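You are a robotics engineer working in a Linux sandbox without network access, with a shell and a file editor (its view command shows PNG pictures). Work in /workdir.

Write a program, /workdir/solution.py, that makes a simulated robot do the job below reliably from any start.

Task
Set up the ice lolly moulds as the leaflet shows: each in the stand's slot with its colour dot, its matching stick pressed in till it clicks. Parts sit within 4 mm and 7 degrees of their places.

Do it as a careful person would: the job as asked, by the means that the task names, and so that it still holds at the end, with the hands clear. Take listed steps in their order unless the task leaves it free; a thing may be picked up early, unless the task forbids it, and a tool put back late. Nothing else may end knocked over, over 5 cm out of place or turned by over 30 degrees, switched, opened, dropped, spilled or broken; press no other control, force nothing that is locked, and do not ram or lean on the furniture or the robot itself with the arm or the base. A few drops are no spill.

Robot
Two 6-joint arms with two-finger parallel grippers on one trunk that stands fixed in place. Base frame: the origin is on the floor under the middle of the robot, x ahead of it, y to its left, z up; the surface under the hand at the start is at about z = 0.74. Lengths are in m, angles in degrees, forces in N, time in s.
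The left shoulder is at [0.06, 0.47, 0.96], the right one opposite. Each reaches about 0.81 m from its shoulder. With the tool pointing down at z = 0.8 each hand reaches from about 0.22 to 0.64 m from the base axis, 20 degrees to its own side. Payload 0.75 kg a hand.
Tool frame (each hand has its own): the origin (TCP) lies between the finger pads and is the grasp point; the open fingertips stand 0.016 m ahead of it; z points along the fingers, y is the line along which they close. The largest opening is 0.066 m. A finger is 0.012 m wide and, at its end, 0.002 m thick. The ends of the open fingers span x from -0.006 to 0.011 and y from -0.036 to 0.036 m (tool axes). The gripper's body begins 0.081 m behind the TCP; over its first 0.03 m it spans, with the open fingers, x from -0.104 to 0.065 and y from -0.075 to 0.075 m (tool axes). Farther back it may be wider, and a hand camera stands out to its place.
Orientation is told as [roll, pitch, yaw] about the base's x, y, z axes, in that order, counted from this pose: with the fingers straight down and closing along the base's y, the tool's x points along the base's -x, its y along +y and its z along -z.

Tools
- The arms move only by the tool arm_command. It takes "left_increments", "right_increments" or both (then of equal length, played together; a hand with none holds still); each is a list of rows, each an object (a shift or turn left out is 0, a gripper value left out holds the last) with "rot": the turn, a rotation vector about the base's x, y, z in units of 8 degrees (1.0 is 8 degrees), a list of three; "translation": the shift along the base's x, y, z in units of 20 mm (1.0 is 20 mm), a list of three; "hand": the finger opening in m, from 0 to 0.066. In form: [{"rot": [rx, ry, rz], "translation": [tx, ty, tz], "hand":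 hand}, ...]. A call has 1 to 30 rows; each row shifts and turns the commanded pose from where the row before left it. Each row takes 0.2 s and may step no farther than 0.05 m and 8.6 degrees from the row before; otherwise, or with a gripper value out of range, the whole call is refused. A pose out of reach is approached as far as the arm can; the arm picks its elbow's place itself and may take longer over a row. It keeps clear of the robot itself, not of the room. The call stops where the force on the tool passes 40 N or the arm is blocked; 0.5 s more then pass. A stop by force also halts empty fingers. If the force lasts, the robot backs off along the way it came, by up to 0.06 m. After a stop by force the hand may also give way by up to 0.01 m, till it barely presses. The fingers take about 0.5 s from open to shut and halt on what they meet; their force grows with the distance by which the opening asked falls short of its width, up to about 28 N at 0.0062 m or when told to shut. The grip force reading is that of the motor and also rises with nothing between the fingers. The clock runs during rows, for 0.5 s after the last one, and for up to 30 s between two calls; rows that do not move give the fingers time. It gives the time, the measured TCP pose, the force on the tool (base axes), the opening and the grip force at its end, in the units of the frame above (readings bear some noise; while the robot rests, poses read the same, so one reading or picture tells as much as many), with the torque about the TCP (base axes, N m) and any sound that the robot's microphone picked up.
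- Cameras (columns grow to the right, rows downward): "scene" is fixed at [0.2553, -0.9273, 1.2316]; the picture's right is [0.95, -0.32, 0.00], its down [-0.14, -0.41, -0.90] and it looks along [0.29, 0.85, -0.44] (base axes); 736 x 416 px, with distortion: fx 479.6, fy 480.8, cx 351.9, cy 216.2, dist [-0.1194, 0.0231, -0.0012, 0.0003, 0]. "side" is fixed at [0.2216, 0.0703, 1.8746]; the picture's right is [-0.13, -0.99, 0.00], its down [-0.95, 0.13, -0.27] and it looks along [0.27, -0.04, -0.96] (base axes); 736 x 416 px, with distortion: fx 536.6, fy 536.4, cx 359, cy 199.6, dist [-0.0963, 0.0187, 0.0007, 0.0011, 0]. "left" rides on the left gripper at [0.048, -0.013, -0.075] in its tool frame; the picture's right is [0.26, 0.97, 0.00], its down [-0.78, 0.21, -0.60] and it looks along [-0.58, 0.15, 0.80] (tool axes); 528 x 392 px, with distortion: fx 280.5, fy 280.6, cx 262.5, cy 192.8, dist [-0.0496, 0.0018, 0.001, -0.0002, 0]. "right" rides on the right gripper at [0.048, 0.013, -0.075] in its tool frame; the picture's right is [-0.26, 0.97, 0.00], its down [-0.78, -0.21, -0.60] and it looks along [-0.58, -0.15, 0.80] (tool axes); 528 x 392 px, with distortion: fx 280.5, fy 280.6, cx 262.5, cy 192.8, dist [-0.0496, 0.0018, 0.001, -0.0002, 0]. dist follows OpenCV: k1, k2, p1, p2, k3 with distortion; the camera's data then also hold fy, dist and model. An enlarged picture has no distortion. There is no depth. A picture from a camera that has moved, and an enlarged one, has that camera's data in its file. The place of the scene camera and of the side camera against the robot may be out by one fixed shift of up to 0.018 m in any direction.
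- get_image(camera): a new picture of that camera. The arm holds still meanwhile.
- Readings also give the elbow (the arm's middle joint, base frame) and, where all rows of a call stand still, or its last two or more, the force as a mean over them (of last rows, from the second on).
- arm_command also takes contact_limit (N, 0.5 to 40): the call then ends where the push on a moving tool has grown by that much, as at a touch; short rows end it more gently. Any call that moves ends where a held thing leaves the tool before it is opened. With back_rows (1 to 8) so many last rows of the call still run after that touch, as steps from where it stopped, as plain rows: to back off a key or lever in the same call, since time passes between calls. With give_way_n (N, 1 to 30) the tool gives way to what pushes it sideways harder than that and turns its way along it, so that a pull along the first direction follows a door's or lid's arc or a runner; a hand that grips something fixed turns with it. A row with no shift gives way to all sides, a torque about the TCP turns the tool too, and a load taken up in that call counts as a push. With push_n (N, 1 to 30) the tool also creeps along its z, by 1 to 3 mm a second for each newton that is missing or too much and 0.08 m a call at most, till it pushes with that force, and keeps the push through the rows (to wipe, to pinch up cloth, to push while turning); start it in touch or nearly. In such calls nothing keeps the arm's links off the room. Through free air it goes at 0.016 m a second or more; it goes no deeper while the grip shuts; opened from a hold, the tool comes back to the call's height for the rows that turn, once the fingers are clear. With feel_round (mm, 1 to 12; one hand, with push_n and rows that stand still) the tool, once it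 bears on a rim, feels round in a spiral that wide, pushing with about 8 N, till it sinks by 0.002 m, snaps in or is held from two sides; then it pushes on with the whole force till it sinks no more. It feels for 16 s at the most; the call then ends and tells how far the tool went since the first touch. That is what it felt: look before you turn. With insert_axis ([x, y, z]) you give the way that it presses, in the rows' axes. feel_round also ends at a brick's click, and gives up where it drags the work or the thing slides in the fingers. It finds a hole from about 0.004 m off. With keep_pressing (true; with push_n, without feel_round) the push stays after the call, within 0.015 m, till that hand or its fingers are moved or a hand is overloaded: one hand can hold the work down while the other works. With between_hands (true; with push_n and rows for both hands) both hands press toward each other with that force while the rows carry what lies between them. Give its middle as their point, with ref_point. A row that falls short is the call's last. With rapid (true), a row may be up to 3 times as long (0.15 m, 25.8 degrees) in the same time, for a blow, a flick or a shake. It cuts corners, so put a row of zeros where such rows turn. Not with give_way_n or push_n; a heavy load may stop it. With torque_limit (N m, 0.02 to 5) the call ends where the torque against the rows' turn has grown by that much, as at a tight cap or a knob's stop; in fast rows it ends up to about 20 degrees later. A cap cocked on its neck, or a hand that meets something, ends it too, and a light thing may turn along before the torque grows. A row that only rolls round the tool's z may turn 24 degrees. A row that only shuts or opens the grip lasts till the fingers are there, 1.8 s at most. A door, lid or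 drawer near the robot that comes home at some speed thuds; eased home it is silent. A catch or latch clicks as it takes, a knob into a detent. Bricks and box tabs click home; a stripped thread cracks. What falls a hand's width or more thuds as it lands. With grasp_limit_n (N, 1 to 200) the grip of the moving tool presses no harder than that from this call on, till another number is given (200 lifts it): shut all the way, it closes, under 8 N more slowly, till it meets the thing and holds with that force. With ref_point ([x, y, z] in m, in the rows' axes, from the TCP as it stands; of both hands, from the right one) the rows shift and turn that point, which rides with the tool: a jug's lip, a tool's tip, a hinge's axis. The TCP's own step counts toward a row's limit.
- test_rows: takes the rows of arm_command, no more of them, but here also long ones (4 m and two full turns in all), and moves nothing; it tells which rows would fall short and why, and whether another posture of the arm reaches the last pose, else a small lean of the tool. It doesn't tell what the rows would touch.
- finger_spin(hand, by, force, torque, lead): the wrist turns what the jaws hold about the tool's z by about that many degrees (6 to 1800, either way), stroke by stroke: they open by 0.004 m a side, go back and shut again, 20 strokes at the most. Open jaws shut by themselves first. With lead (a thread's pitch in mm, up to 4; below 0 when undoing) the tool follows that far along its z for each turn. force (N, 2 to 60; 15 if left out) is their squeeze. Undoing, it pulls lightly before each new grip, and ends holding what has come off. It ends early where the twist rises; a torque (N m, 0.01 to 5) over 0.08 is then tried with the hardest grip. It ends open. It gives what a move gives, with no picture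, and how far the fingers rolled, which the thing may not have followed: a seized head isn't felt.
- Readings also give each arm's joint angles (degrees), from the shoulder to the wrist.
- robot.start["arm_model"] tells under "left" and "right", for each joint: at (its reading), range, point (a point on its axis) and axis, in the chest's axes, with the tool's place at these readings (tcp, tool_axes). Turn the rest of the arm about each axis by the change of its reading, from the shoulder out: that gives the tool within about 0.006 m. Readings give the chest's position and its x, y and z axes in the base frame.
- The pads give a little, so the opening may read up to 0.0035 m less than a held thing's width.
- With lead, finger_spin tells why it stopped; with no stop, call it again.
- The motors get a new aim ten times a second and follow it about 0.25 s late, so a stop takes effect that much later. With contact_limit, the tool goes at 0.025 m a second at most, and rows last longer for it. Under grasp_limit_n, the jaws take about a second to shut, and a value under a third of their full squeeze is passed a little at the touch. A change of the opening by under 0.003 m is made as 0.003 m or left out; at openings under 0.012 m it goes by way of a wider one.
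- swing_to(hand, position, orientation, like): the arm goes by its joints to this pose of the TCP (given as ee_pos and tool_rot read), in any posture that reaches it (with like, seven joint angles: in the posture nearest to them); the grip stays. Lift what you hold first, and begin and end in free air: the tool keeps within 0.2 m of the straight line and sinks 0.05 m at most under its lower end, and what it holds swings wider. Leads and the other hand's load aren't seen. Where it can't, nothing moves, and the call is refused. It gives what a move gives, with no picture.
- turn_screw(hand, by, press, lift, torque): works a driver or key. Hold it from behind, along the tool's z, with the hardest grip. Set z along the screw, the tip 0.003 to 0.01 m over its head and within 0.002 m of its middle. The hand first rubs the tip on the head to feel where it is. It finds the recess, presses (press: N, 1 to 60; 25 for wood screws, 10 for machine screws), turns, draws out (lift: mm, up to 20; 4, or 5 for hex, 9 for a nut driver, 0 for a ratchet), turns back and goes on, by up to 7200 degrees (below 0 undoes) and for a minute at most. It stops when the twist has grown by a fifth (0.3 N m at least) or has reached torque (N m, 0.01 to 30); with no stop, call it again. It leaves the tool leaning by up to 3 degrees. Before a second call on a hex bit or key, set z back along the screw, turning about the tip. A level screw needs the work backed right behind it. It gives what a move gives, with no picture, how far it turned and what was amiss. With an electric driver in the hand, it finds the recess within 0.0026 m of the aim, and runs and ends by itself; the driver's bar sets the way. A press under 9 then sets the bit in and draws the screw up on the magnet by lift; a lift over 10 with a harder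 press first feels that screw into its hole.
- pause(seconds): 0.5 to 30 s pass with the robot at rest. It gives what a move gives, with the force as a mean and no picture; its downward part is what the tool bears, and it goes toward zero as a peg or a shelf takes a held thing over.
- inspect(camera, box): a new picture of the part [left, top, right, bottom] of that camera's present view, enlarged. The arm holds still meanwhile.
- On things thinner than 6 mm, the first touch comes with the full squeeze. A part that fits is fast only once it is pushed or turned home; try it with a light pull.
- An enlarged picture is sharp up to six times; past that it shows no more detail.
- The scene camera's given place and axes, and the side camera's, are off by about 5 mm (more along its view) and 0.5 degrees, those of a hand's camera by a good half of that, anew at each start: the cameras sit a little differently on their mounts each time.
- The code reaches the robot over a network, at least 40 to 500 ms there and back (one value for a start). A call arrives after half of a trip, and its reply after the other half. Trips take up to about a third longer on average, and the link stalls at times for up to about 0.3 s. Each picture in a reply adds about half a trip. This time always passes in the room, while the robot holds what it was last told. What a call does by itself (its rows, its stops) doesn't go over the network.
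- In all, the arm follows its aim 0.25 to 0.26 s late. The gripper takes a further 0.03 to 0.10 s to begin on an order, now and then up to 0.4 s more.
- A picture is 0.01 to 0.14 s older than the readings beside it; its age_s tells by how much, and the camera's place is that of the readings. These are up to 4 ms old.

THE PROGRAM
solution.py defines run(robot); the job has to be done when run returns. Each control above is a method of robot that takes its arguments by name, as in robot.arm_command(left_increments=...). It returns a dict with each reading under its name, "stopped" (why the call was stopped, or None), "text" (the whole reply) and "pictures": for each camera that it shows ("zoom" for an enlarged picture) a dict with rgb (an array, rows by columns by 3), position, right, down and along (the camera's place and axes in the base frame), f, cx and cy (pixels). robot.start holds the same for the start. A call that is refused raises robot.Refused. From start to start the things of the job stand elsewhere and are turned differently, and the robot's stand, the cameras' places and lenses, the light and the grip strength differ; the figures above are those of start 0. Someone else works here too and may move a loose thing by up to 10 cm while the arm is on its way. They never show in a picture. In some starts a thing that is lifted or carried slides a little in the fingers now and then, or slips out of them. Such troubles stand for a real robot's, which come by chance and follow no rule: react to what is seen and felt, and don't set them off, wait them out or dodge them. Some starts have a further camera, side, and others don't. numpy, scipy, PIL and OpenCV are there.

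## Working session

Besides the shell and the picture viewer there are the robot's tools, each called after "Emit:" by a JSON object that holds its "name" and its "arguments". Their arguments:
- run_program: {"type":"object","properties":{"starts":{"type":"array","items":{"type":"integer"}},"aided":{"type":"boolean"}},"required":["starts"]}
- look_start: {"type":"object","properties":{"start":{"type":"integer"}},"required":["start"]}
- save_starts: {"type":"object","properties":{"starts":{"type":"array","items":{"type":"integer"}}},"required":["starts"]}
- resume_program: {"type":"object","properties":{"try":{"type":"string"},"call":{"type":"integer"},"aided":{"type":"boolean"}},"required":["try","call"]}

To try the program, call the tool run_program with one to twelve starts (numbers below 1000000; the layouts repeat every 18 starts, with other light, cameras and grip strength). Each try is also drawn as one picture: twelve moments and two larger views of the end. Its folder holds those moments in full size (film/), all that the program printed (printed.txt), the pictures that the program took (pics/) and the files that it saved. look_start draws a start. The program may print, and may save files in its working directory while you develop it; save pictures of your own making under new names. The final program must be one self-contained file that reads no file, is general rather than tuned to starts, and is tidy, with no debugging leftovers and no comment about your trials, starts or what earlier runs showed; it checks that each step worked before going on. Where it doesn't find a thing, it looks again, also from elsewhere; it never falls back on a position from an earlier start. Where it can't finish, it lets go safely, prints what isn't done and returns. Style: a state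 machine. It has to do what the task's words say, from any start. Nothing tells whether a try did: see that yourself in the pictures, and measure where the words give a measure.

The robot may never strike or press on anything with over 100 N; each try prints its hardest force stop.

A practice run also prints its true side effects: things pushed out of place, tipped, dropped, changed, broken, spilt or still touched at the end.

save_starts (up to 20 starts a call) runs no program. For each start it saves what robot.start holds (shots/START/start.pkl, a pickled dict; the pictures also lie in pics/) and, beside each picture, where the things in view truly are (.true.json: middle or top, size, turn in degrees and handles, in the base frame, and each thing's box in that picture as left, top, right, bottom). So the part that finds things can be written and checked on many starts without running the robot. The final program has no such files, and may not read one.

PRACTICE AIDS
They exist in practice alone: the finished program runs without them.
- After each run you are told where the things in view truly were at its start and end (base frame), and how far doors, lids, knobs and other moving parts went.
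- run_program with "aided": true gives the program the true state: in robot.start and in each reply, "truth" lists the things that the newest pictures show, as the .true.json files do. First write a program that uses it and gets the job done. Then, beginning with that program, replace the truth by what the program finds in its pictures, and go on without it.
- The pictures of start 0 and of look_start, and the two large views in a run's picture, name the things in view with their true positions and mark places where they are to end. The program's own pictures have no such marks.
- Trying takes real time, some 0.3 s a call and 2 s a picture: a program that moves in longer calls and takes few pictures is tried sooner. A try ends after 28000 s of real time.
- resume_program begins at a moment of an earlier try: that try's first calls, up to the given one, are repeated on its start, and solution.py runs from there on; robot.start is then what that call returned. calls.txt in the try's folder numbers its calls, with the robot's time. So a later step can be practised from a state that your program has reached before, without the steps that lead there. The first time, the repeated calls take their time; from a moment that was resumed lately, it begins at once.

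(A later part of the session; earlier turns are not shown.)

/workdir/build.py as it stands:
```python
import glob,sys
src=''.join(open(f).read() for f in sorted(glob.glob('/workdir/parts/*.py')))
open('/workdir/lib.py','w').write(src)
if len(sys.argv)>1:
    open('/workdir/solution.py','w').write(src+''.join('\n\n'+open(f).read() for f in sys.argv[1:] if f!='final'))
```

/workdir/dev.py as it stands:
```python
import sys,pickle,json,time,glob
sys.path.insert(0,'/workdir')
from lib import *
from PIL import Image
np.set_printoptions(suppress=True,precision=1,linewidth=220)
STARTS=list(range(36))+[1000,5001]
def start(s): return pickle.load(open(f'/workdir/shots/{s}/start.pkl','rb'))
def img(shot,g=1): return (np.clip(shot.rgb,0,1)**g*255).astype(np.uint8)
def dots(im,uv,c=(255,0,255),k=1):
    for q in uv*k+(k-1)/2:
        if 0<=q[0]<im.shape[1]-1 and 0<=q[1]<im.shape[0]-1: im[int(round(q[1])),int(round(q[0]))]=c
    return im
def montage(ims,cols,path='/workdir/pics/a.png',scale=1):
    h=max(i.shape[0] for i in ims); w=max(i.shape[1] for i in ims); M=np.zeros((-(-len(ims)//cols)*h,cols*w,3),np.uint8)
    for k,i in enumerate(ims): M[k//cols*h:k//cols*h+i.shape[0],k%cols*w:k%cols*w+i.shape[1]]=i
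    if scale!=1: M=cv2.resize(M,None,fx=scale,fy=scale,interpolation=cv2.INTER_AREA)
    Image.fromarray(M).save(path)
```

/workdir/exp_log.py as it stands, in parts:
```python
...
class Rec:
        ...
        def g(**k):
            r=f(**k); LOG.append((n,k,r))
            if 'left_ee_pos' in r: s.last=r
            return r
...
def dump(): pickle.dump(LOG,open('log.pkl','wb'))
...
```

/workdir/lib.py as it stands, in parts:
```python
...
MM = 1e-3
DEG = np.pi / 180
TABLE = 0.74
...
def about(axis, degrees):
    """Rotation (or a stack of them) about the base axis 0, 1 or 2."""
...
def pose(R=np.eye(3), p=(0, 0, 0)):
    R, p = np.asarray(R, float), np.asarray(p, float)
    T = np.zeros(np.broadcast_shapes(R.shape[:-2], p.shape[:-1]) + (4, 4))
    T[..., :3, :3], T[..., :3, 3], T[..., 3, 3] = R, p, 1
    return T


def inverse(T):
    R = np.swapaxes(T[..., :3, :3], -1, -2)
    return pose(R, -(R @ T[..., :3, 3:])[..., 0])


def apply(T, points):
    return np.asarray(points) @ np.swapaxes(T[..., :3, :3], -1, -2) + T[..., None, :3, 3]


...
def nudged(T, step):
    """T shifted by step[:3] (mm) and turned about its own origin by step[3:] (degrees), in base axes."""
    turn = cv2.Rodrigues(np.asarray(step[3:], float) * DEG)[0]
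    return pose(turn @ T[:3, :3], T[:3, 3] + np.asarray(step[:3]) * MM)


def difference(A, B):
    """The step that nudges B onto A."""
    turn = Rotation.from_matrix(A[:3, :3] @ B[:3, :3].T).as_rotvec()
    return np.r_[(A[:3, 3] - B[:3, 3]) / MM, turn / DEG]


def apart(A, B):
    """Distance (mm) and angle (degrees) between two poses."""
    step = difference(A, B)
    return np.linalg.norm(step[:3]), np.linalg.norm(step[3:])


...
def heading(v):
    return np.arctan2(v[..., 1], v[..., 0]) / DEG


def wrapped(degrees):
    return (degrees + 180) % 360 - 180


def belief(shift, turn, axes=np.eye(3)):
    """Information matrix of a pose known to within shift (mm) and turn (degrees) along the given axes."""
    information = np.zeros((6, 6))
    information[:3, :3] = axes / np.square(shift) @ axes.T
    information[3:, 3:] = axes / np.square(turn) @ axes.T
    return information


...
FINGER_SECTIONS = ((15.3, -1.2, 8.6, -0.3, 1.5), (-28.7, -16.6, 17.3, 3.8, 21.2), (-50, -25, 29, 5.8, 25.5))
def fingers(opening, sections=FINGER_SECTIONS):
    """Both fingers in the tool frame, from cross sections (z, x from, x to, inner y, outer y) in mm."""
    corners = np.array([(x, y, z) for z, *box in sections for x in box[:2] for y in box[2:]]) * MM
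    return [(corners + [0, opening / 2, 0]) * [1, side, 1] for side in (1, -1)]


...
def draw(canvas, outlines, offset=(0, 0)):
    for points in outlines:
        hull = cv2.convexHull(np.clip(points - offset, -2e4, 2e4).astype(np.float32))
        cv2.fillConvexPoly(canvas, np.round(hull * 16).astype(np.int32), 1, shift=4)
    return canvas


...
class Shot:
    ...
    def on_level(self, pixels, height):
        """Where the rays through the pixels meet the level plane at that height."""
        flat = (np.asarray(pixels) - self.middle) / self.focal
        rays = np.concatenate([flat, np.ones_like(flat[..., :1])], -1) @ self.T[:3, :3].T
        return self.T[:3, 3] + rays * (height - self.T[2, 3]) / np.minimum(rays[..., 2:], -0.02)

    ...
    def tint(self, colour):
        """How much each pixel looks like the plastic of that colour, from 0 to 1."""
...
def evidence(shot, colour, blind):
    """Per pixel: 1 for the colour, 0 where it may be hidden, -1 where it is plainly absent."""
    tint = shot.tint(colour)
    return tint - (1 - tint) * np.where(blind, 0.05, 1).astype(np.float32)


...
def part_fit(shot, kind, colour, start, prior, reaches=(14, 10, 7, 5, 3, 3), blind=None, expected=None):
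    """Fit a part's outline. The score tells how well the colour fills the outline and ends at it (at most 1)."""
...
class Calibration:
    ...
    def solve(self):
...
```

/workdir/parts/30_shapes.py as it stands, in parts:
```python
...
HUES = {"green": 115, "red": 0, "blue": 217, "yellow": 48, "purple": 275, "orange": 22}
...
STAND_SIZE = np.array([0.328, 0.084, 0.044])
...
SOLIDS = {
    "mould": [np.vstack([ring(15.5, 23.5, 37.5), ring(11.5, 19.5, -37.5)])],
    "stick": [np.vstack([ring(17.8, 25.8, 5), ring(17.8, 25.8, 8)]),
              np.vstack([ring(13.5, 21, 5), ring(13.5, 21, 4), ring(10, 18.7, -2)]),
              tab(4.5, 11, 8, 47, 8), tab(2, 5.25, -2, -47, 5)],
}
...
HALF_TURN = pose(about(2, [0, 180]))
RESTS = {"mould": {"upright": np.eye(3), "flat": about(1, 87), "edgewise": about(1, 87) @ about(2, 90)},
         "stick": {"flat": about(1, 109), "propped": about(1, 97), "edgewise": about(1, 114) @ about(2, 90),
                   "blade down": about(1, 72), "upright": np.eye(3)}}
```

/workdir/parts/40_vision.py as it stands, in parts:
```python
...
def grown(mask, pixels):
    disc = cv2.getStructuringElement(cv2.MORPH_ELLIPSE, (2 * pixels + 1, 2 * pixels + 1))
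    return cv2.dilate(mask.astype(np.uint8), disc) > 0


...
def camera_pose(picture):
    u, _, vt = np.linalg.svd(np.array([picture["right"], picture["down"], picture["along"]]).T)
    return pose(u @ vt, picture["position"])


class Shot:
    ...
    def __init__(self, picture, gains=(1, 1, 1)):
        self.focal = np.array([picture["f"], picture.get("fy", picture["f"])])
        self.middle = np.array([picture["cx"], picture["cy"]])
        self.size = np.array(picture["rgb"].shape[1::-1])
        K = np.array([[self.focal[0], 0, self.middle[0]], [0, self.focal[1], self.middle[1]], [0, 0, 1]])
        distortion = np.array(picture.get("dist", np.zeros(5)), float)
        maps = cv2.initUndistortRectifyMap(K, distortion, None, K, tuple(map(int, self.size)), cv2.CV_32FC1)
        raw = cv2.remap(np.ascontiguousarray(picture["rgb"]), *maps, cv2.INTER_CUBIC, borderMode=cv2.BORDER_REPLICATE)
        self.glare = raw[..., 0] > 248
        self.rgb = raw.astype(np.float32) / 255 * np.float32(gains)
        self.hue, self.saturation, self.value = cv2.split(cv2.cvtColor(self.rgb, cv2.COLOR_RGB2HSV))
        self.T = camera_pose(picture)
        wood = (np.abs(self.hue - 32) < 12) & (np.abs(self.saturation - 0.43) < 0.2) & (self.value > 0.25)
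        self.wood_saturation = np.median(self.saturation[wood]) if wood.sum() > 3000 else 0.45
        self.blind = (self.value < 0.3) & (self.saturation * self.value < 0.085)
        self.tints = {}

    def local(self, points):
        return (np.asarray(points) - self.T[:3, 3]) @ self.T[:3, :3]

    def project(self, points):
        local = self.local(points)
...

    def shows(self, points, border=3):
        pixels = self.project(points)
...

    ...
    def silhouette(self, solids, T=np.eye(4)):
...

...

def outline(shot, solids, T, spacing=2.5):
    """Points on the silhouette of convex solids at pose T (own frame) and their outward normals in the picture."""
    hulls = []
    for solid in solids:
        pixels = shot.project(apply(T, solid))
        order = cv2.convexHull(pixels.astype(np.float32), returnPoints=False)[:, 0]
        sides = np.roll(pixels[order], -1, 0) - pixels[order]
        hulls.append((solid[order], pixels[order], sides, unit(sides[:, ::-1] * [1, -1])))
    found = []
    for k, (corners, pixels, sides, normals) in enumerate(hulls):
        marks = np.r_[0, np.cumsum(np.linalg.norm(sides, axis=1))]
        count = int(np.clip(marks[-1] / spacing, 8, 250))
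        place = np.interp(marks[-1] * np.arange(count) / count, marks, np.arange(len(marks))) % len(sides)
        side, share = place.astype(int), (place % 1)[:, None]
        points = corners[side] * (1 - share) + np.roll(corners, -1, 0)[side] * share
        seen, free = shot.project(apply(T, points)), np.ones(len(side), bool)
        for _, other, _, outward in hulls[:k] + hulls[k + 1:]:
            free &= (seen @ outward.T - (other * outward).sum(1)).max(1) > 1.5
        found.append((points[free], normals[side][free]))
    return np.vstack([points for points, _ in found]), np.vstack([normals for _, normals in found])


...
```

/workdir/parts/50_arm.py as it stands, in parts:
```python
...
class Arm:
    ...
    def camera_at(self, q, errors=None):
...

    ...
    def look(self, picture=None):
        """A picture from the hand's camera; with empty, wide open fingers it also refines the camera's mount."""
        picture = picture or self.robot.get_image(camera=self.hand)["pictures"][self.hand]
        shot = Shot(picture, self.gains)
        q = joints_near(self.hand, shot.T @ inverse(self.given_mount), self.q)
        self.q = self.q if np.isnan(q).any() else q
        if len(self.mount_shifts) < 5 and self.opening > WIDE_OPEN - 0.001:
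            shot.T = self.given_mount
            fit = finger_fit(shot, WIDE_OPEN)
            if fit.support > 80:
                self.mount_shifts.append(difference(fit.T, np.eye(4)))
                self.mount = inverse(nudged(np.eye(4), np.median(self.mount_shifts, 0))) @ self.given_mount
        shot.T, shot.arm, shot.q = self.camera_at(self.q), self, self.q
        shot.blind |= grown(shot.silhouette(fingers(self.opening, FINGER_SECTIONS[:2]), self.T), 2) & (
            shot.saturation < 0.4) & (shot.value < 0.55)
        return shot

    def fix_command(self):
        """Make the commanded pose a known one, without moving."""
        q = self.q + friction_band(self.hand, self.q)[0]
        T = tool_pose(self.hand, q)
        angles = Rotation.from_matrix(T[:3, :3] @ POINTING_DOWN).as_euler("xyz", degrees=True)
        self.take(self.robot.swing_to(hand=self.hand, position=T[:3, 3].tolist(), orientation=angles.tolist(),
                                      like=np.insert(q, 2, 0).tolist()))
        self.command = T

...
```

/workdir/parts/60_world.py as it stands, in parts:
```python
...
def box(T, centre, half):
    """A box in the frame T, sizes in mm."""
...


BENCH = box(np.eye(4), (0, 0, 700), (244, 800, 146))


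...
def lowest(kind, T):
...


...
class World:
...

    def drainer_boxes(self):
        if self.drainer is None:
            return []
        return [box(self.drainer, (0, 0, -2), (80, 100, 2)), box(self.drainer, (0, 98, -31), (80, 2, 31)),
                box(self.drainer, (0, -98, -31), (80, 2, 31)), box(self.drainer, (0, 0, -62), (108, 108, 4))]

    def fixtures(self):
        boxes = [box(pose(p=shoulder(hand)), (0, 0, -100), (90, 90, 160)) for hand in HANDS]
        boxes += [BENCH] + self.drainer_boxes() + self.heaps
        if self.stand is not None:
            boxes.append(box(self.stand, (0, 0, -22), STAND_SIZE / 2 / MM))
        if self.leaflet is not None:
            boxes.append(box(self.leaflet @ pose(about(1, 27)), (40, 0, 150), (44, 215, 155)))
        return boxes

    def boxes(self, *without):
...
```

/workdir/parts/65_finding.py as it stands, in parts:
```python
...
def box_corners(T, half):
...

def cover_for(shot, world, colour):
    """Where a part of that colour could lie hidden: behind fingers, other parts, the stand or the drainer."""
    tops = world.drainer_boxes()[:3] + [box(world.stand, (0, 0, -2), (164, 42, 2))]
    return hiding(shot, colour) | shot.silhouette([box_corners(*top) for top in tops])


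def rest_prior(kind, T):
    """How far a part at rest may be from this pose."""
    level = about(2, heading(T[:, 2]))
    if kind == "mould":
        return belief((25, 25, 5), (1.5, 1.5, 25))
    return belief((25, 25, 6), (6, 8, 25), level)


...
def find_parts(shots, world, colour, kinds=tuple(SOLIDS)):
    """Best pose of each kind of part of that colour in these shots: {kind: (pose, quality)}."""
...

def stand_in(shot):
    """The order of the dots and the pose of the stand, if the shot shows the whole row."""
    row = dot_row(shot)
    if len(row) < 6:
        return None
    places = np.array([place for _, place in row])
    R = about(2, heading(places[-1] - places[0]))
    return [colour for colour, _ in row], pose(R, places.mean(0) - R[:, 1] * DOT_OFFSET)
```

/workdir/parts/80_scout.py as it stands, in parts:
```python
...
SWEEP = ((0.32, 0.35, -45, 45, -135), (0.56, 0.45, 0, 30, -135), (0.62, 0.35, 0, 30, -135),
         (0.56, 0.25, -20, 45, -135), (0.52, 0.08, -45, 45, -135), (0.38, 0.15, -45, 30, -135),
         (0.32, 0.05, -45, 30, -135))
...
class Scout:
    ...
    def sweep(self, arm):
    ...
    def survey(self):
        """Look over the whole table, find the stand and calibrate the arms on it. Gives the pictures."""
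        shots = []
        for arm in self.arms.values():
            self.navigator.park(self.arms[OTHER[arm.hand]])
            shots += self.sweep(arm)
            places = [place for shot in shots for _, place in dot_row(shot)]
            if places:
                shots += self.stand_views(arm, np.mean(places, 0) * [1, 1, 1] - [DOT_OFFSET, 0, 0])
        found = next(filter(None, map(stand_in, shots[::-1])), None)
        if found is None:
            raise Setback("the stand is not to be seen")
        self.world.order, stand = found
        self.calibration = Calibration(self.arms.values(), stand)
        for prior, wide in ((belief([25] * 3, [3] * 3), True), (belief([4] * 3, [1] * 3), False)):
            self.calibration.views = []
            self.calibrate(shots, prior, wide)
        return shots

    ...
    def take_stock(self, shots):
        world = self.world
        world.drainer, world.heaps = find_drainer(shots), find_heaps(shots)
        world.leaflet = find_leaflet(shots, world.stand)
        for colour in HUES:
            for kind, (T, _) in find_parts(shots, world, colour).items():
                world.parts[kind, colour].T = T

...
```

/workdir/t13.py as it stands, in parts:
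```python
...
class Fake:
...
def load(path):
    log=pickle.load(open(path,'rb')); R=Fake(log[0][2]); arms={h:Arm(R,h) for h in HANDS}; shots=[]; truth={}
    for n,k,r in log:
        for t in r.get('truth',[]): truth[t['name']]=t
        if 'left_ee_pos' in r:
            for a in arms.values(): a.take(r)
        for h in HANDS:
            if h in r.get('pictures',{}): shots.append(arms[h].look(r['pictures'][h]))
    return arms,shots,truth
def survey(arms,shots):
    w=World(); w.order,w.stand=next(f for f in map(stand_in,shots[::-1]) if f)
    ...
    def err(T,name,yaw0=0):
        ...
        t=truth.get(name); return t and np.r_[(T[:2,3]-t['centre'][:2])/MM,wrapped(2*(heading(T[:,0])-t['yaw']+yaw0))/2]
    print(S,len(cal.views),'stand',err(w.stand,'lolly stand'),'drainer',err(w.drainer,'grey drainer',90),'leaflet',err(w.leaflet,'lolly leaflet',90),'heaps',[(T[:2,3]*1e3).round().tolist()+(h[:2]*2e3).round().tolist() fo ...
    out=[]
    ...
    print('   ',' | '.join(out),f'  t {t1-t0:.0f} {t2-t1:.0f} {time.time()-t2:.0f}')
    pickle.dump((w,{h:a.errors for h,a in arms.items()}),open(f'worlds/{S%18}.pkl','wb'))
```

```bash
cd /workdir; python - <<'EOF'
p='parts/40_vision.py'; s=open(p).read()
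old=s[s.index('        raw = cv2.remap(np.ascontiguousarray'):s.index('    def local(self, points):')]
new='''        self.raw = cv2.remap(np.ascontiguousarray(picture["rgb"]), *maps, cv2.INTER_CUBIC,
                             borderMode=cv2.BORDER_REPLICATE)
        self.T = camera_pose(picture)
        self.develop(gains)

    def develop(self, gains):
        self.rgb = self.raw.astype(np.float32) / 255 * np.float32(gains)
        self.hue, self.saturation, self.value = cv2.split(cv2.cvtColor(self.rgb, cv2.COLOR_RGB2HSV))
        wood = (np.abs(self.hue - 32) < 12) & (np.abs(self.saturation - 0.4) < 0.17) & (self.value > 0.25)
        self.wood_saturation = np.clip(np.median(self.saturation[wood]), 0.3, 0.45) if wood.sum() > 3000 else 0.38
        self.blind = (self.value < 0.3) & (self.saturation * self.value < 0.085)
        self.tints = {}

'''
s=s.replace(old,new)
s=s.replace('''def outline(shot''','''def white_balance(shots):
    """Gains that make the brightest nearly neutral things in these shots white."""
    pixels = np.vstack([cv2.blur(shot.raw, (5, 5))[::3, ::3].reshape(-1, 3) for shot in shots]) / 255
    least, most = pixels.min(1), pixels.max(1)
    pale = (most < 0.96) & (least > 0.55 * most) & (least > 0.35)
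    if pale.sum() < 500:
        return np.ones(3)
    white = pixels[pale & (least >= np.percentile(least[pale], 80))]
    return np.clip(np.median(white[:, 1:2] / white, 0), 0.85, 1.2)


def outline(shot''')
open(p,'w').write(s)
p='parts/50_arm.py'; s=open(p).read()
old=s[s.index('        shot.T, shot.arm, shot.q = self.camera_at'):s.index('    def fix_command')]
new='''        shot.T, shot.arm, shot.q = self.camera_at(self.q), self, self.q
        shot.blind |= grown(shot.silhouette(fingers(self.opening, FINGER_SECTIONS[:2]), self.T), 2) & (
            shot.saturation < 0.4) & (shot.value < 0.55)
        return shot

    def balance(self, shots):
        self.gains = white_balance(shots)
        for shot in shots:
            blind = shot.blind
            shot.develop(self.gains)
            shot.blind |= blind

'''
s=s.replace(old,new)
open(p,'w').write(s)
p='parts/80_scout.py'; s=open(p).read()
s=s.replace('''            shots += self.sweep(arm)
''','''            shots += self.sweep(arm)
            arm.balance(shots[-len(SWEEP):])
''')
open(p,'w').write(s)
p='t13.py'; s=open(p).read()
s=s.replace("    return arms,shots,truth\n","    for a in arms.values(): a.balance([s for s in shots if s.arm is a][1:8]); [s.develop(a.gains) for s in [s for s in shots if s.arm is a][8:]]\n    return arms,shots[2:],truth\n")
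open(p,'w').write(s)
EOF
python build.py; cat > t16.py <<'EOF'
from dev import *
from t13 import load,survey
cases=[(23,'purple lolly mould'),(23,'blue lolly stick'),(20,'grey drainer'),(21,'green lolly stick'),(21,'orange lolly stick'),(31,'orange lolly stick'),(29,'yellow lolly stick'),(34,'lolly leaflet')]
ims=[];cache={}
for S,name in cases:
    if S not in cache: cache={S:load(glob.glob(f'runs/01[123]_start{S}/log.pkl')[0])}
    arms,shots,truth=cache[S]; p=np.array(truth[name]['centre'])*[1,1,1]; print(S,name,truth[name]['centre'],truth[name]['tilt'],truth[name]['yaw'])
    if 'leaflet' in name: p=p+[-.09,0,-.13]
    def vis(sh):
        if not sh.shows(p,40): return -1e9
        u=sh.project(p).astype(int); return (~sh.blind)[max(u[1]-45,0):u[1]+45,max(u[0]-45,0):u[0]+45].mean()-sh.local(p)[2]
    for sh in sorted(shots,key=vis)[-2:]:
        u=sh.project(p); k=sh.local(p)[2]/.3*(1.5 if 'stick' in name or 'mould' in name else .6)
        ex=sh.project(p+[.05,0,0])-u; a=np.arctan2(ex[1],ex[0])/DEG+90
        M=cv2.getRotationMatrix2D(tuple(map(float,u)),a,k); M[:,2]+=130-u
        im=cv2.warpAffine(img(sh),M,(260,260),flags=cv2.INTER_CUBIC); cv2.putText(im,f'{S} {name}',(4,16),0,.5,(255,255,0),1); ims.append(im)
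montage(ims,4)
EOF
python t16.py
```

```text
23 purple lolly mould [0.446, 0.446, 0.777] 0 72.0
23 blue lolly stick [0.498, -0.362, 0.804] 0 -91.0
20 grey drainer [0.542, -0.252, 0.771] 0 -94.0
21 green lolly stick [0.652, -0.276, 0.768] 109 -149.0
21 orange lolly stick [0.438, -0.39, 0.758] 80 91.0
31 orange lolly stick [0.644, -0.235, 0.759] 68 -24.0
29 yellow lolly stick [0.648, -0.284, 0.764] 114 66.0Traceback (most recent call last):
  File "/workdir/t16.py", line 7, in <module>
    arms,shots,truth=cache[S]; p=np.array(truth[name]['centre'])*[1,1,1]; print(S,name,truth[name]['centre'],truth[name]['tilt'],truth[name]['yaw'])
                                          ~~~~~^^^^^^
KeyError: 'lolly leaflet'
```

View /workdir/pics/a.png

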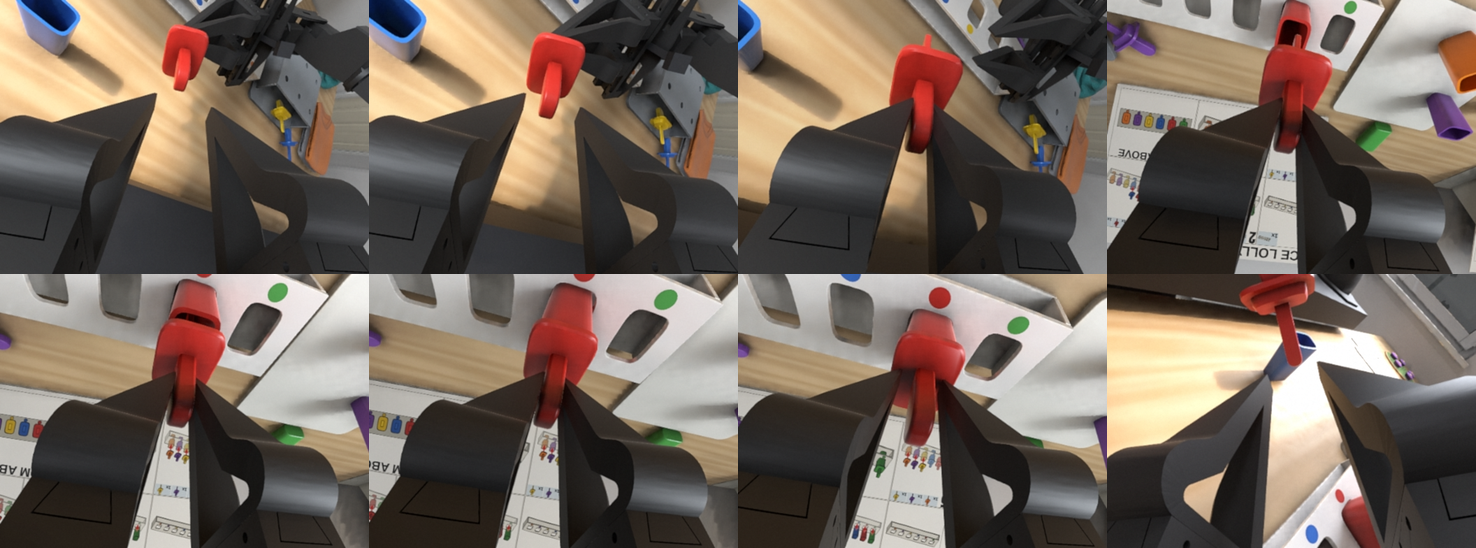

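```bash
cd /workdir; sed -i "s/p=np.array(truth\[name\]\['centre'\])\*\[1,1,1\]; print.*/p=np.array(truth[name]['centre']) if name in truth else np.array([.8,-.04,.87])/" t16.py; python t16.py; python - <<'EOF'
import json,glob
for s in range(18):
    L=[t for f in glob.glob(f'/workdir/shots/{s}/pics/*.true.json') for t in (lambda j: j if isinstance(j,list) else j.get('things',[]))(json.load(open(f))) if 'leaflet' in t['name'] and 'lolly' in t['name']]
    print(s,(L[0]['centre'],L[0]['yaw']) if L else None,end='; ')
EOF
```

```text
0 None; 1 None; 2 None; 3 None; 4 None; 5 None; 6 None; 7 None; 8 None; 9 ([0.789, -0.041, 0.873], -89.0); 10 None; 11 None; 12 None; 13 None; 14 None; 15 None; 16 None; 17 ([0.779, 0.079, 0.873], -87.0); 
```

View /workdir/pics/a.png

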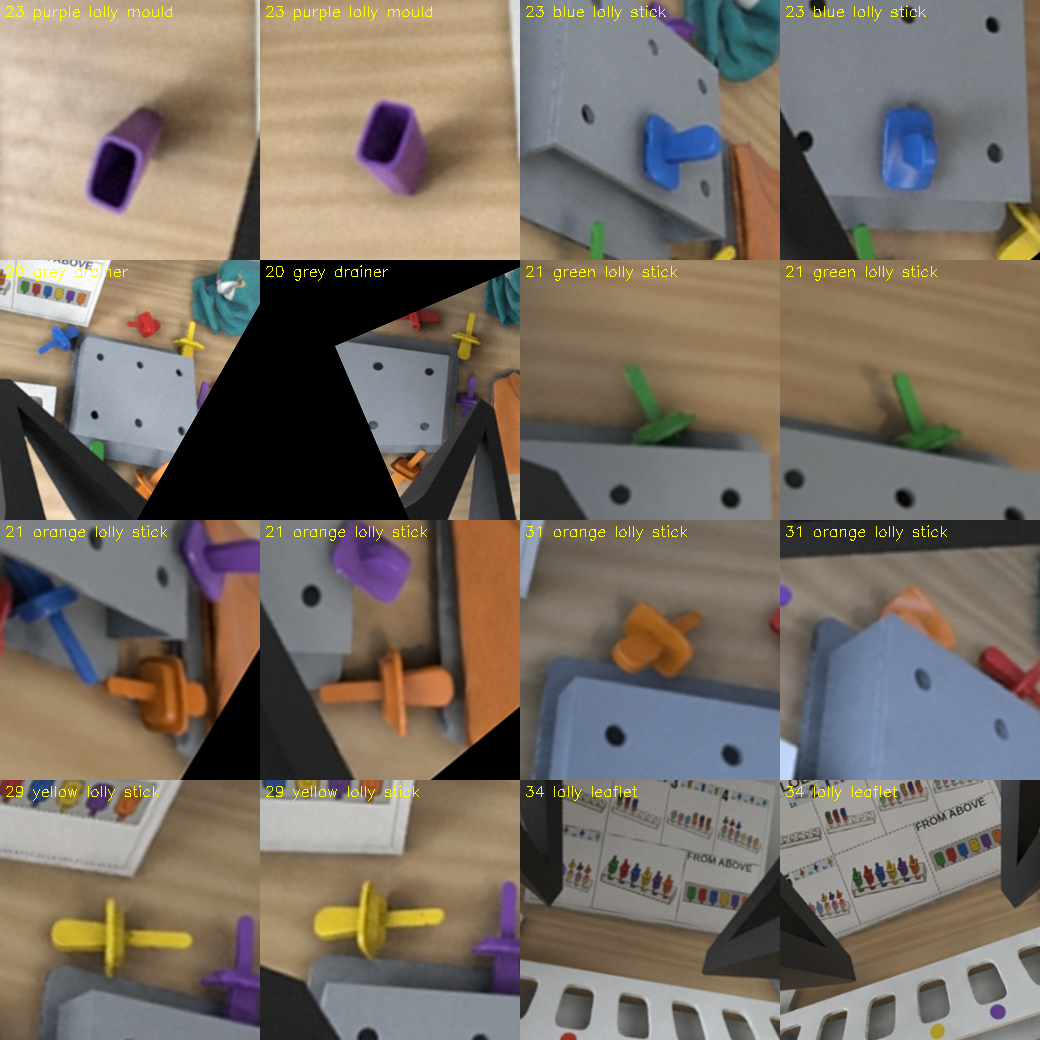

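```bash
cd /workdir; python - <<'EOF'
p='parts/65_finding.py'; s=open(p).read()
old=s[s.index('def rest_prior'):s.index('def stand_in')]
new='''def rest_prior(kind, T, loose=1):
    """How far a part at rest may be from this pose."""
    if kind == "mould":
        return belief((25, 25, 5), (1.5 * loose, 1.5 * loose, 25))
    return belief((25, 25, 6), (6 * loose, 8 * loose, 25), about(2, heading(T[:, 2])))


USUAL_TURNS = [(kind, about(2, yaw) @ R) for kind in RESTS for R in RESTS[kind].values()
               for yaw in range(0, 180 if abs(R[2, 2]) > 0.99 else 360, 15)]
ODD_TURNS = [(kind, about(2, yaw) @ about(1, tilt) @ about(2, roll)) for kind in RESTS for yaw in range(0, 360, 20)
             for tilt in (20, 45, 65, 90, 115, 140) for roll in range(0, 180, 45)]


def patches_of(shots, world, colour, each=2):
    """Patches of that colour that could be a loose part, the plainest few for each place: (shot, pixel)."""
    found = []
    for shot in shots:
        mask = grown(shot.tint(colour) > 0.5, 1)
        if world.leaflet is not None:
            page = box(world.leaflet @ pose(about(1, 27)), (0, 0, 150), (0, 210, 130))
            mask &= ~shot.silhouette([box_corners(*page)])
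        count, _, stats, centres = cv2.connectedComponentsWithStats(mask.astype(np.uint8))
        for pixels, centre in zip(stats[1:, 4], centres[1:]):
            place = shot.on_level(centre, TABLE + 0.025)
            area = pixels * (shot.local(place)[2] / shot.focal[0] / MM) ** 2
            if 200 < area < 40000 and pixels > 60 and 0.1 < place[0] < 0.88 and abs(place[1]) < 0.75:
                found.append((pixels * (0.3 + shot.shows(place, 40)), place, shot, centre))
    chosen = []
    for patch in sorted(found, key=lambda patch: -patch[0]):
        if sum(np.linalg.norm(patch[1] - other[1]) < 0.04 for other in chosen) < each:
            chosen.append(patch)
    return [patch[2:] for patch in chosen]


def floors_at(shot, pixel, world):
    """Heights of the surfaces on which a part seen at that pixel could lie."""
    floors = [TABLE + 0.003]
    for T, half in world.drainer_boxes()[:1] + world.heaps + [world.stand_box(), BENCH_TOP]:
        top = T[2, 3] + half[2]
        if (np.abs(apply(inverse(T), shot.on_level(pixel[None], top + 0.02)))[0, :2] < half[:2] + 0.01).all():
            floors.append(top)
    return floors


def guesses_at(shot, pixel, proof, floor, turns, count):
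    """For each kind, the poses on that floor whose outlines best fit the colour round the pixel: (kind, pose)."""
    per_metre = shot.focal[0] / shot.local(shot.on_level(pixel, floor + 0.025))[2]
    zoom, half, slack = min(1.0, 400 / per_metre), 30, 18
    warp = np.array([[zoom, 0, half + slack - zoom * pixel[0]], [0, zoom, half + slack - zoom * pixel[1]]])
    window = cv2.warpAffine(cv2.GaussianBlur(proof, (0, 0), 0.4 / zoom), warp, (2 * (half + slack) + 1,) * 2,
                            borderValue=-0.05)
    found = []
    for kind, R in turns:
        height = floor + (0.002 if kind == "stick" and R[2, 2] > 0.99 else -lowest(kind, pose(R)))
        T = pose(R, shot.on_level(pixel, height))
        shape = draw(np.zeros((2 * half + 1,) * 2, np.uint8),
                     [(shot.project(apply(T, solid)) - pixel) * zoom + half for solid in SOLIDS[kind]])
        _, total, _, at = cv2.minMaxLoc(cv2.matchTemplate(window, shape.astype(np.float32), cv2.TM_CCORR))
        found.append((total, kind, pose(R, shot.on_level(pixel + (np.array(at) - slack) / zoom, height))))
    chosen = {kind: [] for kind in RESTS}
    for total, kind, T in sorted(found, key=lambda guess: -guess[0]):
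        if len(chosen[kind]) < count and total > 0 and all(mismatch(T, U)[1] > 30 for U in chosen[kind]):
            chosen[kind].append(T)
    return [(kind, T) for kind in chosen for T in chosen[kind]]


def like(T, reference):
    """T, or T after a half turn about its own axis, whichever is nearer to the reference."""
    return min(T @ HALF_TURN, key=lambda option: apart(option, reference)[1])


def mismatch(T, reference):
    return apart(like(T, reference), reference)


@dataclass
class Sighting:
    kind: str
    T: np.ndarray
    gain: float = 0.0
    quality: float = 0.0


def weigh(views, colour, guess, loose):
    """Fit a resting part in every view (shot, cover) of it; pool the poses and see how much colour is explained."""
    slack, prior = np.diag([2.0] * 3 + [1.0] * 3) ** 2, rest_prior(guess.kind, guess.T, loose)
    information, pull, gain, quality = prior, np.zeros(6), 0.0, 0.0
    for shot, cover in views:
        fit = part_fit(shot, guess.kind, colour, guess.T, belief([4] * 3, [5] * 3) + prior, (6, 4, 3), cover)
        area = fit.area * (shot.local(guess.T[:3, 3])[2] / shot.focal[0] / MM) ** 2
        gain += (2 * fit.score - 1) * area
        if fit.score > 0.6:
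            weight = fit.information @ np.linalg.inv(np.eye(6) + slack @ fit.information)
            information, pull = information + weight, pull + weight @ difference(fit.T, guess.T)
            quality = max(quality, fit.score * min(area / 700, 1))
    return Sighting(guess.kind, nudged(guess.T, np.linalg.solve(information, pull)), gain / max(len(views), 1), quality)


def sightings(shots, world, colour, thorough=False):
    """The poses in which parts of that colour may be lying, judged by all the shots, the likeliest first."""
    covers = {shot: cover_for(shot, world, colour) for shot in shots}
    turns, count, loose = (USUAL_TURNS + ODD_TURNS, 6, 3) if thorough else (USUAL_TURNS, 3, 1)
    guesses = []
    for shot, pixel in patches_of(shots, world, colour):
        proof = evidence(shot, colour, covers[shot])
        for floor in floors_at(shot, pixel, world):
            for kind, T in guesses_at(shot, pixel, proof, floor, turns, count):
                fit = part_fit(shot, kind, colour, T, rest_prior(kind, T, loose), (8, 5, 3), covers[shot])
                if fit.score > 0.65 and all(kind != other.kind or np.greater(mismatch(fit.T, other.T), (8, 15)).any()
                                            for other in guesses):
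                    guesses.append(Sighting(kind, fit.T))

    def views_of(T):
        showing = [shot for shot in shots if shot.shows(T[:3, 3], 0)]
        return [(shot, covers[shot]) for shot in sorted(showing, key=lambda s: apart(s.T, T)[0])[:5]]

    for keep in (None, 8):
        guesses = sorted((weigh(views_of(guess.T), colour, guess, loose) for guess in guesses[:keep]),
                         key=lambda guess: -guess.gain * guess.quality ** 4)
        best = [guess for k, guess in enumerate(guesses) if guess.gain > 0 and guess.quality > 0.4 and sum(
            other.kind == guess.kind and apart(other.T, guess.T)[0] < 40 for other in guesses[:k]) < 2]
        guesses = best
    return guesses


def find_pair(shots, world, colour):
    """The mould and the stick of that colour that together explain the most: {kind: pose}."""
    found = [guess for guess in sightings(shots, world, colour) if guess.quality > 0.65]
    pairs = [pair for pair in itertools.combinations(found, 2)
             if pair[0].kind != pair[1].kind and apart(pair[0].T, pair[1].T)[0] > 30]
    best = max(pairs, key=lambda pair: sum(guess.gain * guess.quality ** 4 for guess in pair), default=found[:1])
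    return {guess.kind: guess.T for guess in best}


'''
s=s.replace(old,new)
s=s.replace('''    tops = world.drainer_boxes()[:3] + [box(world.stand, (0, 0, -2), (164, 42, 2))]''','''    tops = world.drainer_boxes()[:3] + [box(world.stand, (0, 0, -2), (164, 42, 2))]''')
open(p,'w').write(s)
p='parts/60_world.py'; s=open(p).read()
s=s.replace('''BENCH = box(np.eye(4), (0, 0, 700), (244, 800, 146))
''','''BENCH_TOP = box(np.eye(4), (0, 0, 700), (200, 800, 100))
BENCH = BENCH_TOP[0], BENCH_TOP[1] + 0.045
''')
s=s.replace('''            boxes.append(box(self.stand, (0, 0, -22), STAND_SIZE / 2 / MM))
''','''            boxes.append(self.stand_box())
''')
s=s.replace('''    def drainer_boxes(self):''','''    def stand_box(self):
        return box(self.stand, (0, 0, -22), STAND_SIZE / 2 / MM)

    def drainer_boxes(self):''')
open(p,'w').write(s)
p='parts/30_shapes.py'; s=open(p).read()
s=s.replace('''"edgewise": about(1, 87) @ about(2, 90)},''','''"edgewise": about(1, 87) @ about(2, 90),
                   "upside down": about(1, 180)},''').replace('"blade down": about(1, 72), "upright"','"blade down": about(1, 72), "leaning": about(1, 52), "upright"')
open(p,'w').write(s)
p='parts/80_scout.py'; s=open(p).read()
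s=s.replace("for kind, (T, _) in find_parts(shots, world, colour).items():","for kind, T in find_pair(shots, world, colour).items():")
open(p,'w').write(s)
p='t13.py'; s=open(p).read()
old=s[s.index("    print(S,len(cal.views)"):s.index("    pickle.dump((w,")]
new='''    st=truth['lolly stand']; G=pose(about(2,st['yaw']+180),np.array(st['centre'])+[0,0,.022])@inverse(w.stand); g=lambda T: None if T is None else G@T
    out=[]
    for c in HUES:
        f=find_pair(shots,w,c)
        for kind in SOLIDS:
            t=truth[f'{c} lolly {kind}']
            if kind not in f: out.append(f'MISSING {c} {kind}'); continue
            w.parts[kind,c].T=f[kind]; T=G@f[kind]; e=(T[:3,3]-t['centre'])/MM; dt=np.arccos(T[2,2])/DEG-t['tilt']; dy=wrapped(2*(heading(T[:,0])-t['yaw']))/2
            if np.linalg.norm(e)>9 or abs(dt)>7 or abs(dy)>18: out.append(f"{c[0]}{kind[0]} {np.linalg.norm(e):.0f}/{dt:.0f}/{dy:.0f}")
    print(S,len(cal.views),'drainer',err(g(w.drainer),'grey drainer',90),w.leaflet is not None,' | '.join(out),f'  t {time.time()-t2:.0f}',flush=True)
'''
s=s.replace(old,new)
open(p,'w').write(s)
EOF
python build.py; cat > all13.sh <<'EOF'
export OMP_NUM_THREADS=1; python t13.py 18 19 20 21 22 23 24 25 26 > o1.txt 2>&1 & python t13.py 27 28 29 30 31 32 33 34 35 > o2.txt 2>&1; wait; cat o1.txt o2.txt
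EOF
bash all13.sh
```

```text
18 12 drainer [-91.  603.   -0.5] True gm 756/-0/1 | gs 835/2/-9 | rm 822/1/-1 | rs 369/0/-1 | bm 518/0/-1 | bs 808/1/-6 | ym 954/0/-0 | ys 613/1/0 | pm 731/1/0 | ps 347/-0/-3 | om 589/0/-2 | os 674/-1/13   t 14
19 12 drainer [-89.7 602.3   0.3] True gm 1031/1/1 | gs 903/1/-1 | rm 799/1/2 | rs 467/-5/-6 | bm 373/1/0 | bs 893/3/7 | ym 485/1/1 | ys 718/1/-1 | pm 796/1/-0 | ps 414/1/-6 | om 590/1/-0 | os 664/1/-6   t 16
20 14 drainer [-94.  603.    0.1] True gm 767/1/-2 | gs 518/1/-21 | rm 511/1/-1 | rs 774/1/-1 | bm 1004/2/3 | bs 418/1/5 | ym 587/1/-1 | ys 929/-4/-22 | pm 339/0/-1 | ps 881/3/-2 | om 741/1/1 | os 692/-1/0   t 14
21 14 drainer [-100.2  600.    -0.5] True gm 361/1/-4 | gs 723/5/-1 | rm 978/1/1 | rs 489/2/-5 | bm 981/1/-1 | bs 620/1/-6 | ym 671/1/0 | ys 256/0/-1 | pm 476/1/-1 | ps 820/-0/0 | om 231/-0/-9 | os 222/-78/25   t 15
22 14 drainer [-99.8 600.1  -0. ] True gm 937/-0/0 | gs 909/-0/-3 | rm 722/0/-1 | rs 315/1/-3 | bm 482/-1/90 | MISSING blue stick | ym 468/0/1 | ys 483/-2/-4 | pm 794/0/1 | ps 680/5/-1 | om 940/1/-9 | os 286/0/2   t 14
23 13 drainer [-182.   618.8    0.3] True gm 493/1/0 | gs 615/0/8 | rm 545/1/1 | rs 730/1/-0 | bm 69/180/-76 | bs 624/1/-0 | ym 453/2/1 | ys 887/1/-1 | pm 1000/2/0 | ps 937/2/-2 | om 451/0/0 | os 206/0/-1   t 17
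24 14 drainer [-99.5 600.7  -0.9] True gm 951/0/-3 | gs 391/2/1 | rm 635/1/1 | rs 261/-0/-6 | bm 879/1/-4 | bs 506/1/-2 | ym 487/0/0 | ys 919/1/8 | pm 431/1/-2 | ps 837/1/5 | om 922/1/4 | os 734/-1/2   t 13
25 14 drainer [-98.7 590.7  -0.5] True gm 980/-0/-4 | gs 350/1/15 | rm 1104/2/0 | rs 739/3/2 | bm 432/1/0 | bs 867/2/-22 | ym 857/1/3 | ys 713/1/6 | pm 516/0/-3 | ps 170/-0/-3 | om 635/2/-7 | os 494/-1/10   t 15
26 12 drainer [-129.2  595.9    0.4] True gm 374/1/-1 | gs 571/2/22 | rm 1041/1/0 | rs 709/1/5 | bm 753/0/5 | bs 175/-0/1 | ym 671/1/-0 | ys 932/1/-5 | pm 434/0/1 | ps 894/1/2 | om 1026/0/-1 | os 362/-1/4   t 15
27 13 drainer [-36.4 590.8   0.1] True gm 753/1/-0 | gs 735/1/-20 | rm 952/2/-1 | rs 862/2/-2 | bm 478/0/3 | bs 869/0/-0 | ym 668/1/0 | ys 665/6/-7 | pm 516/1/-0 | ps 255/1/13 | om 842/-0/2 | os 488/0/9   t 13
28 13 drainer [-133.4  592.3   -0.1] True gm 683/1/-4 | gs 309/1/-12 | rm 992/1/1 | rs 484/1/5 | bm 515/0/1 | bs 858/-0/3 | ym 443/1/-1 | ys 396/0/-5 | pm 485/1/-2 | ps 892/3/3 | om 905/-0/-0 | os 848/1/2   t 12
29 13 drainer [-88.1 601.8   0.2] True gm 833/1/2 | gs 911/1/0 | rm 687/1/1 | rs 675/0/9 | bm 415/1/0 | bs 322/1/-7 | ym 794/1/1 | ys 596/1/15 | pm 896/1/0 | ps 755/-0/1 | om 546/1/-3 | os 402/1/-7   t 14
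30 15 drainer [-77.1 618.9   0.1] True gm 529/0/1 | gs 414/-1/0 | rm 783/2/1 | rs 810/1/7 | bm 749/0/2 | bs 763/-12/1 | ym 650/1/2 | ys 460/-1/2 | pm 422/0/1 | ps 622/1/-5 | om 680/0/-8 | os 254/1/0   t 16
31 12 drainer None True gm 488/1/1 | gs 633/-1/-2 | rm 808/0/-5 | rs 892/1/1 | bm 998/1/-5 | bs 284/0/-2 | ym 412/0/1 | ys 242/-95/47 | pm 478/1/1 | ps 323/0/-10 | om 898/0/0 | os 647/-19/29   t 12
32 13 drainer [-142.4  633.6    0.5] True gm 850/1/-1 | gs 796/1/1 | rm 866/1/-1 | rs 928/3/2 | bm 845/0/1 | bs 319/-0/12 | ym 981/0/0 | ys 799/-1/4 | pm 517/1/0 | ps 991/1/3 | om 392/0/3 | os 297/1/5   t 13
33 13 drainer [-118.4  612.8    0.3] True gm 1030/2/2 | gs 703/1/1 | rm 792/1/2 | rs 590/-0/2 | bm 434/0/1 | bs 272/0/-3 | ym 496/0/-2 | ys 850/1/-1 | pm 801/1/-3 | ps 926/66/1 | om 786/2/-2 | os 906/-5/15   t 16
34 14 drainer [-123.1  615.4    0.1] True gm 867/1/-1 | gs 917/2/0 | rm 472/0/1 | rs 923/1/-1 | bm 595/1/0 | bs 791/1/5 | ym 536/1/-0 | ys 733/1/0 | pm 901/0/2 | ps 559/1/-23 | om 458/1/5 | os 313/-0/14   t 14
35 13 drainer [-16.  598.7  -0.4] True gm 956/1/1 | gs 567/-0/-2 | rm 472/1/-1 | rs 749/1/-1 | bm 579/1/1 | bs 288/1/-1 | ym 728/1/-2 | ys 879/2/0 | pm 666/0/-65 | ps 210/-0/2 | om 449/0/-0 | os 629/1/-1   t 17
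```

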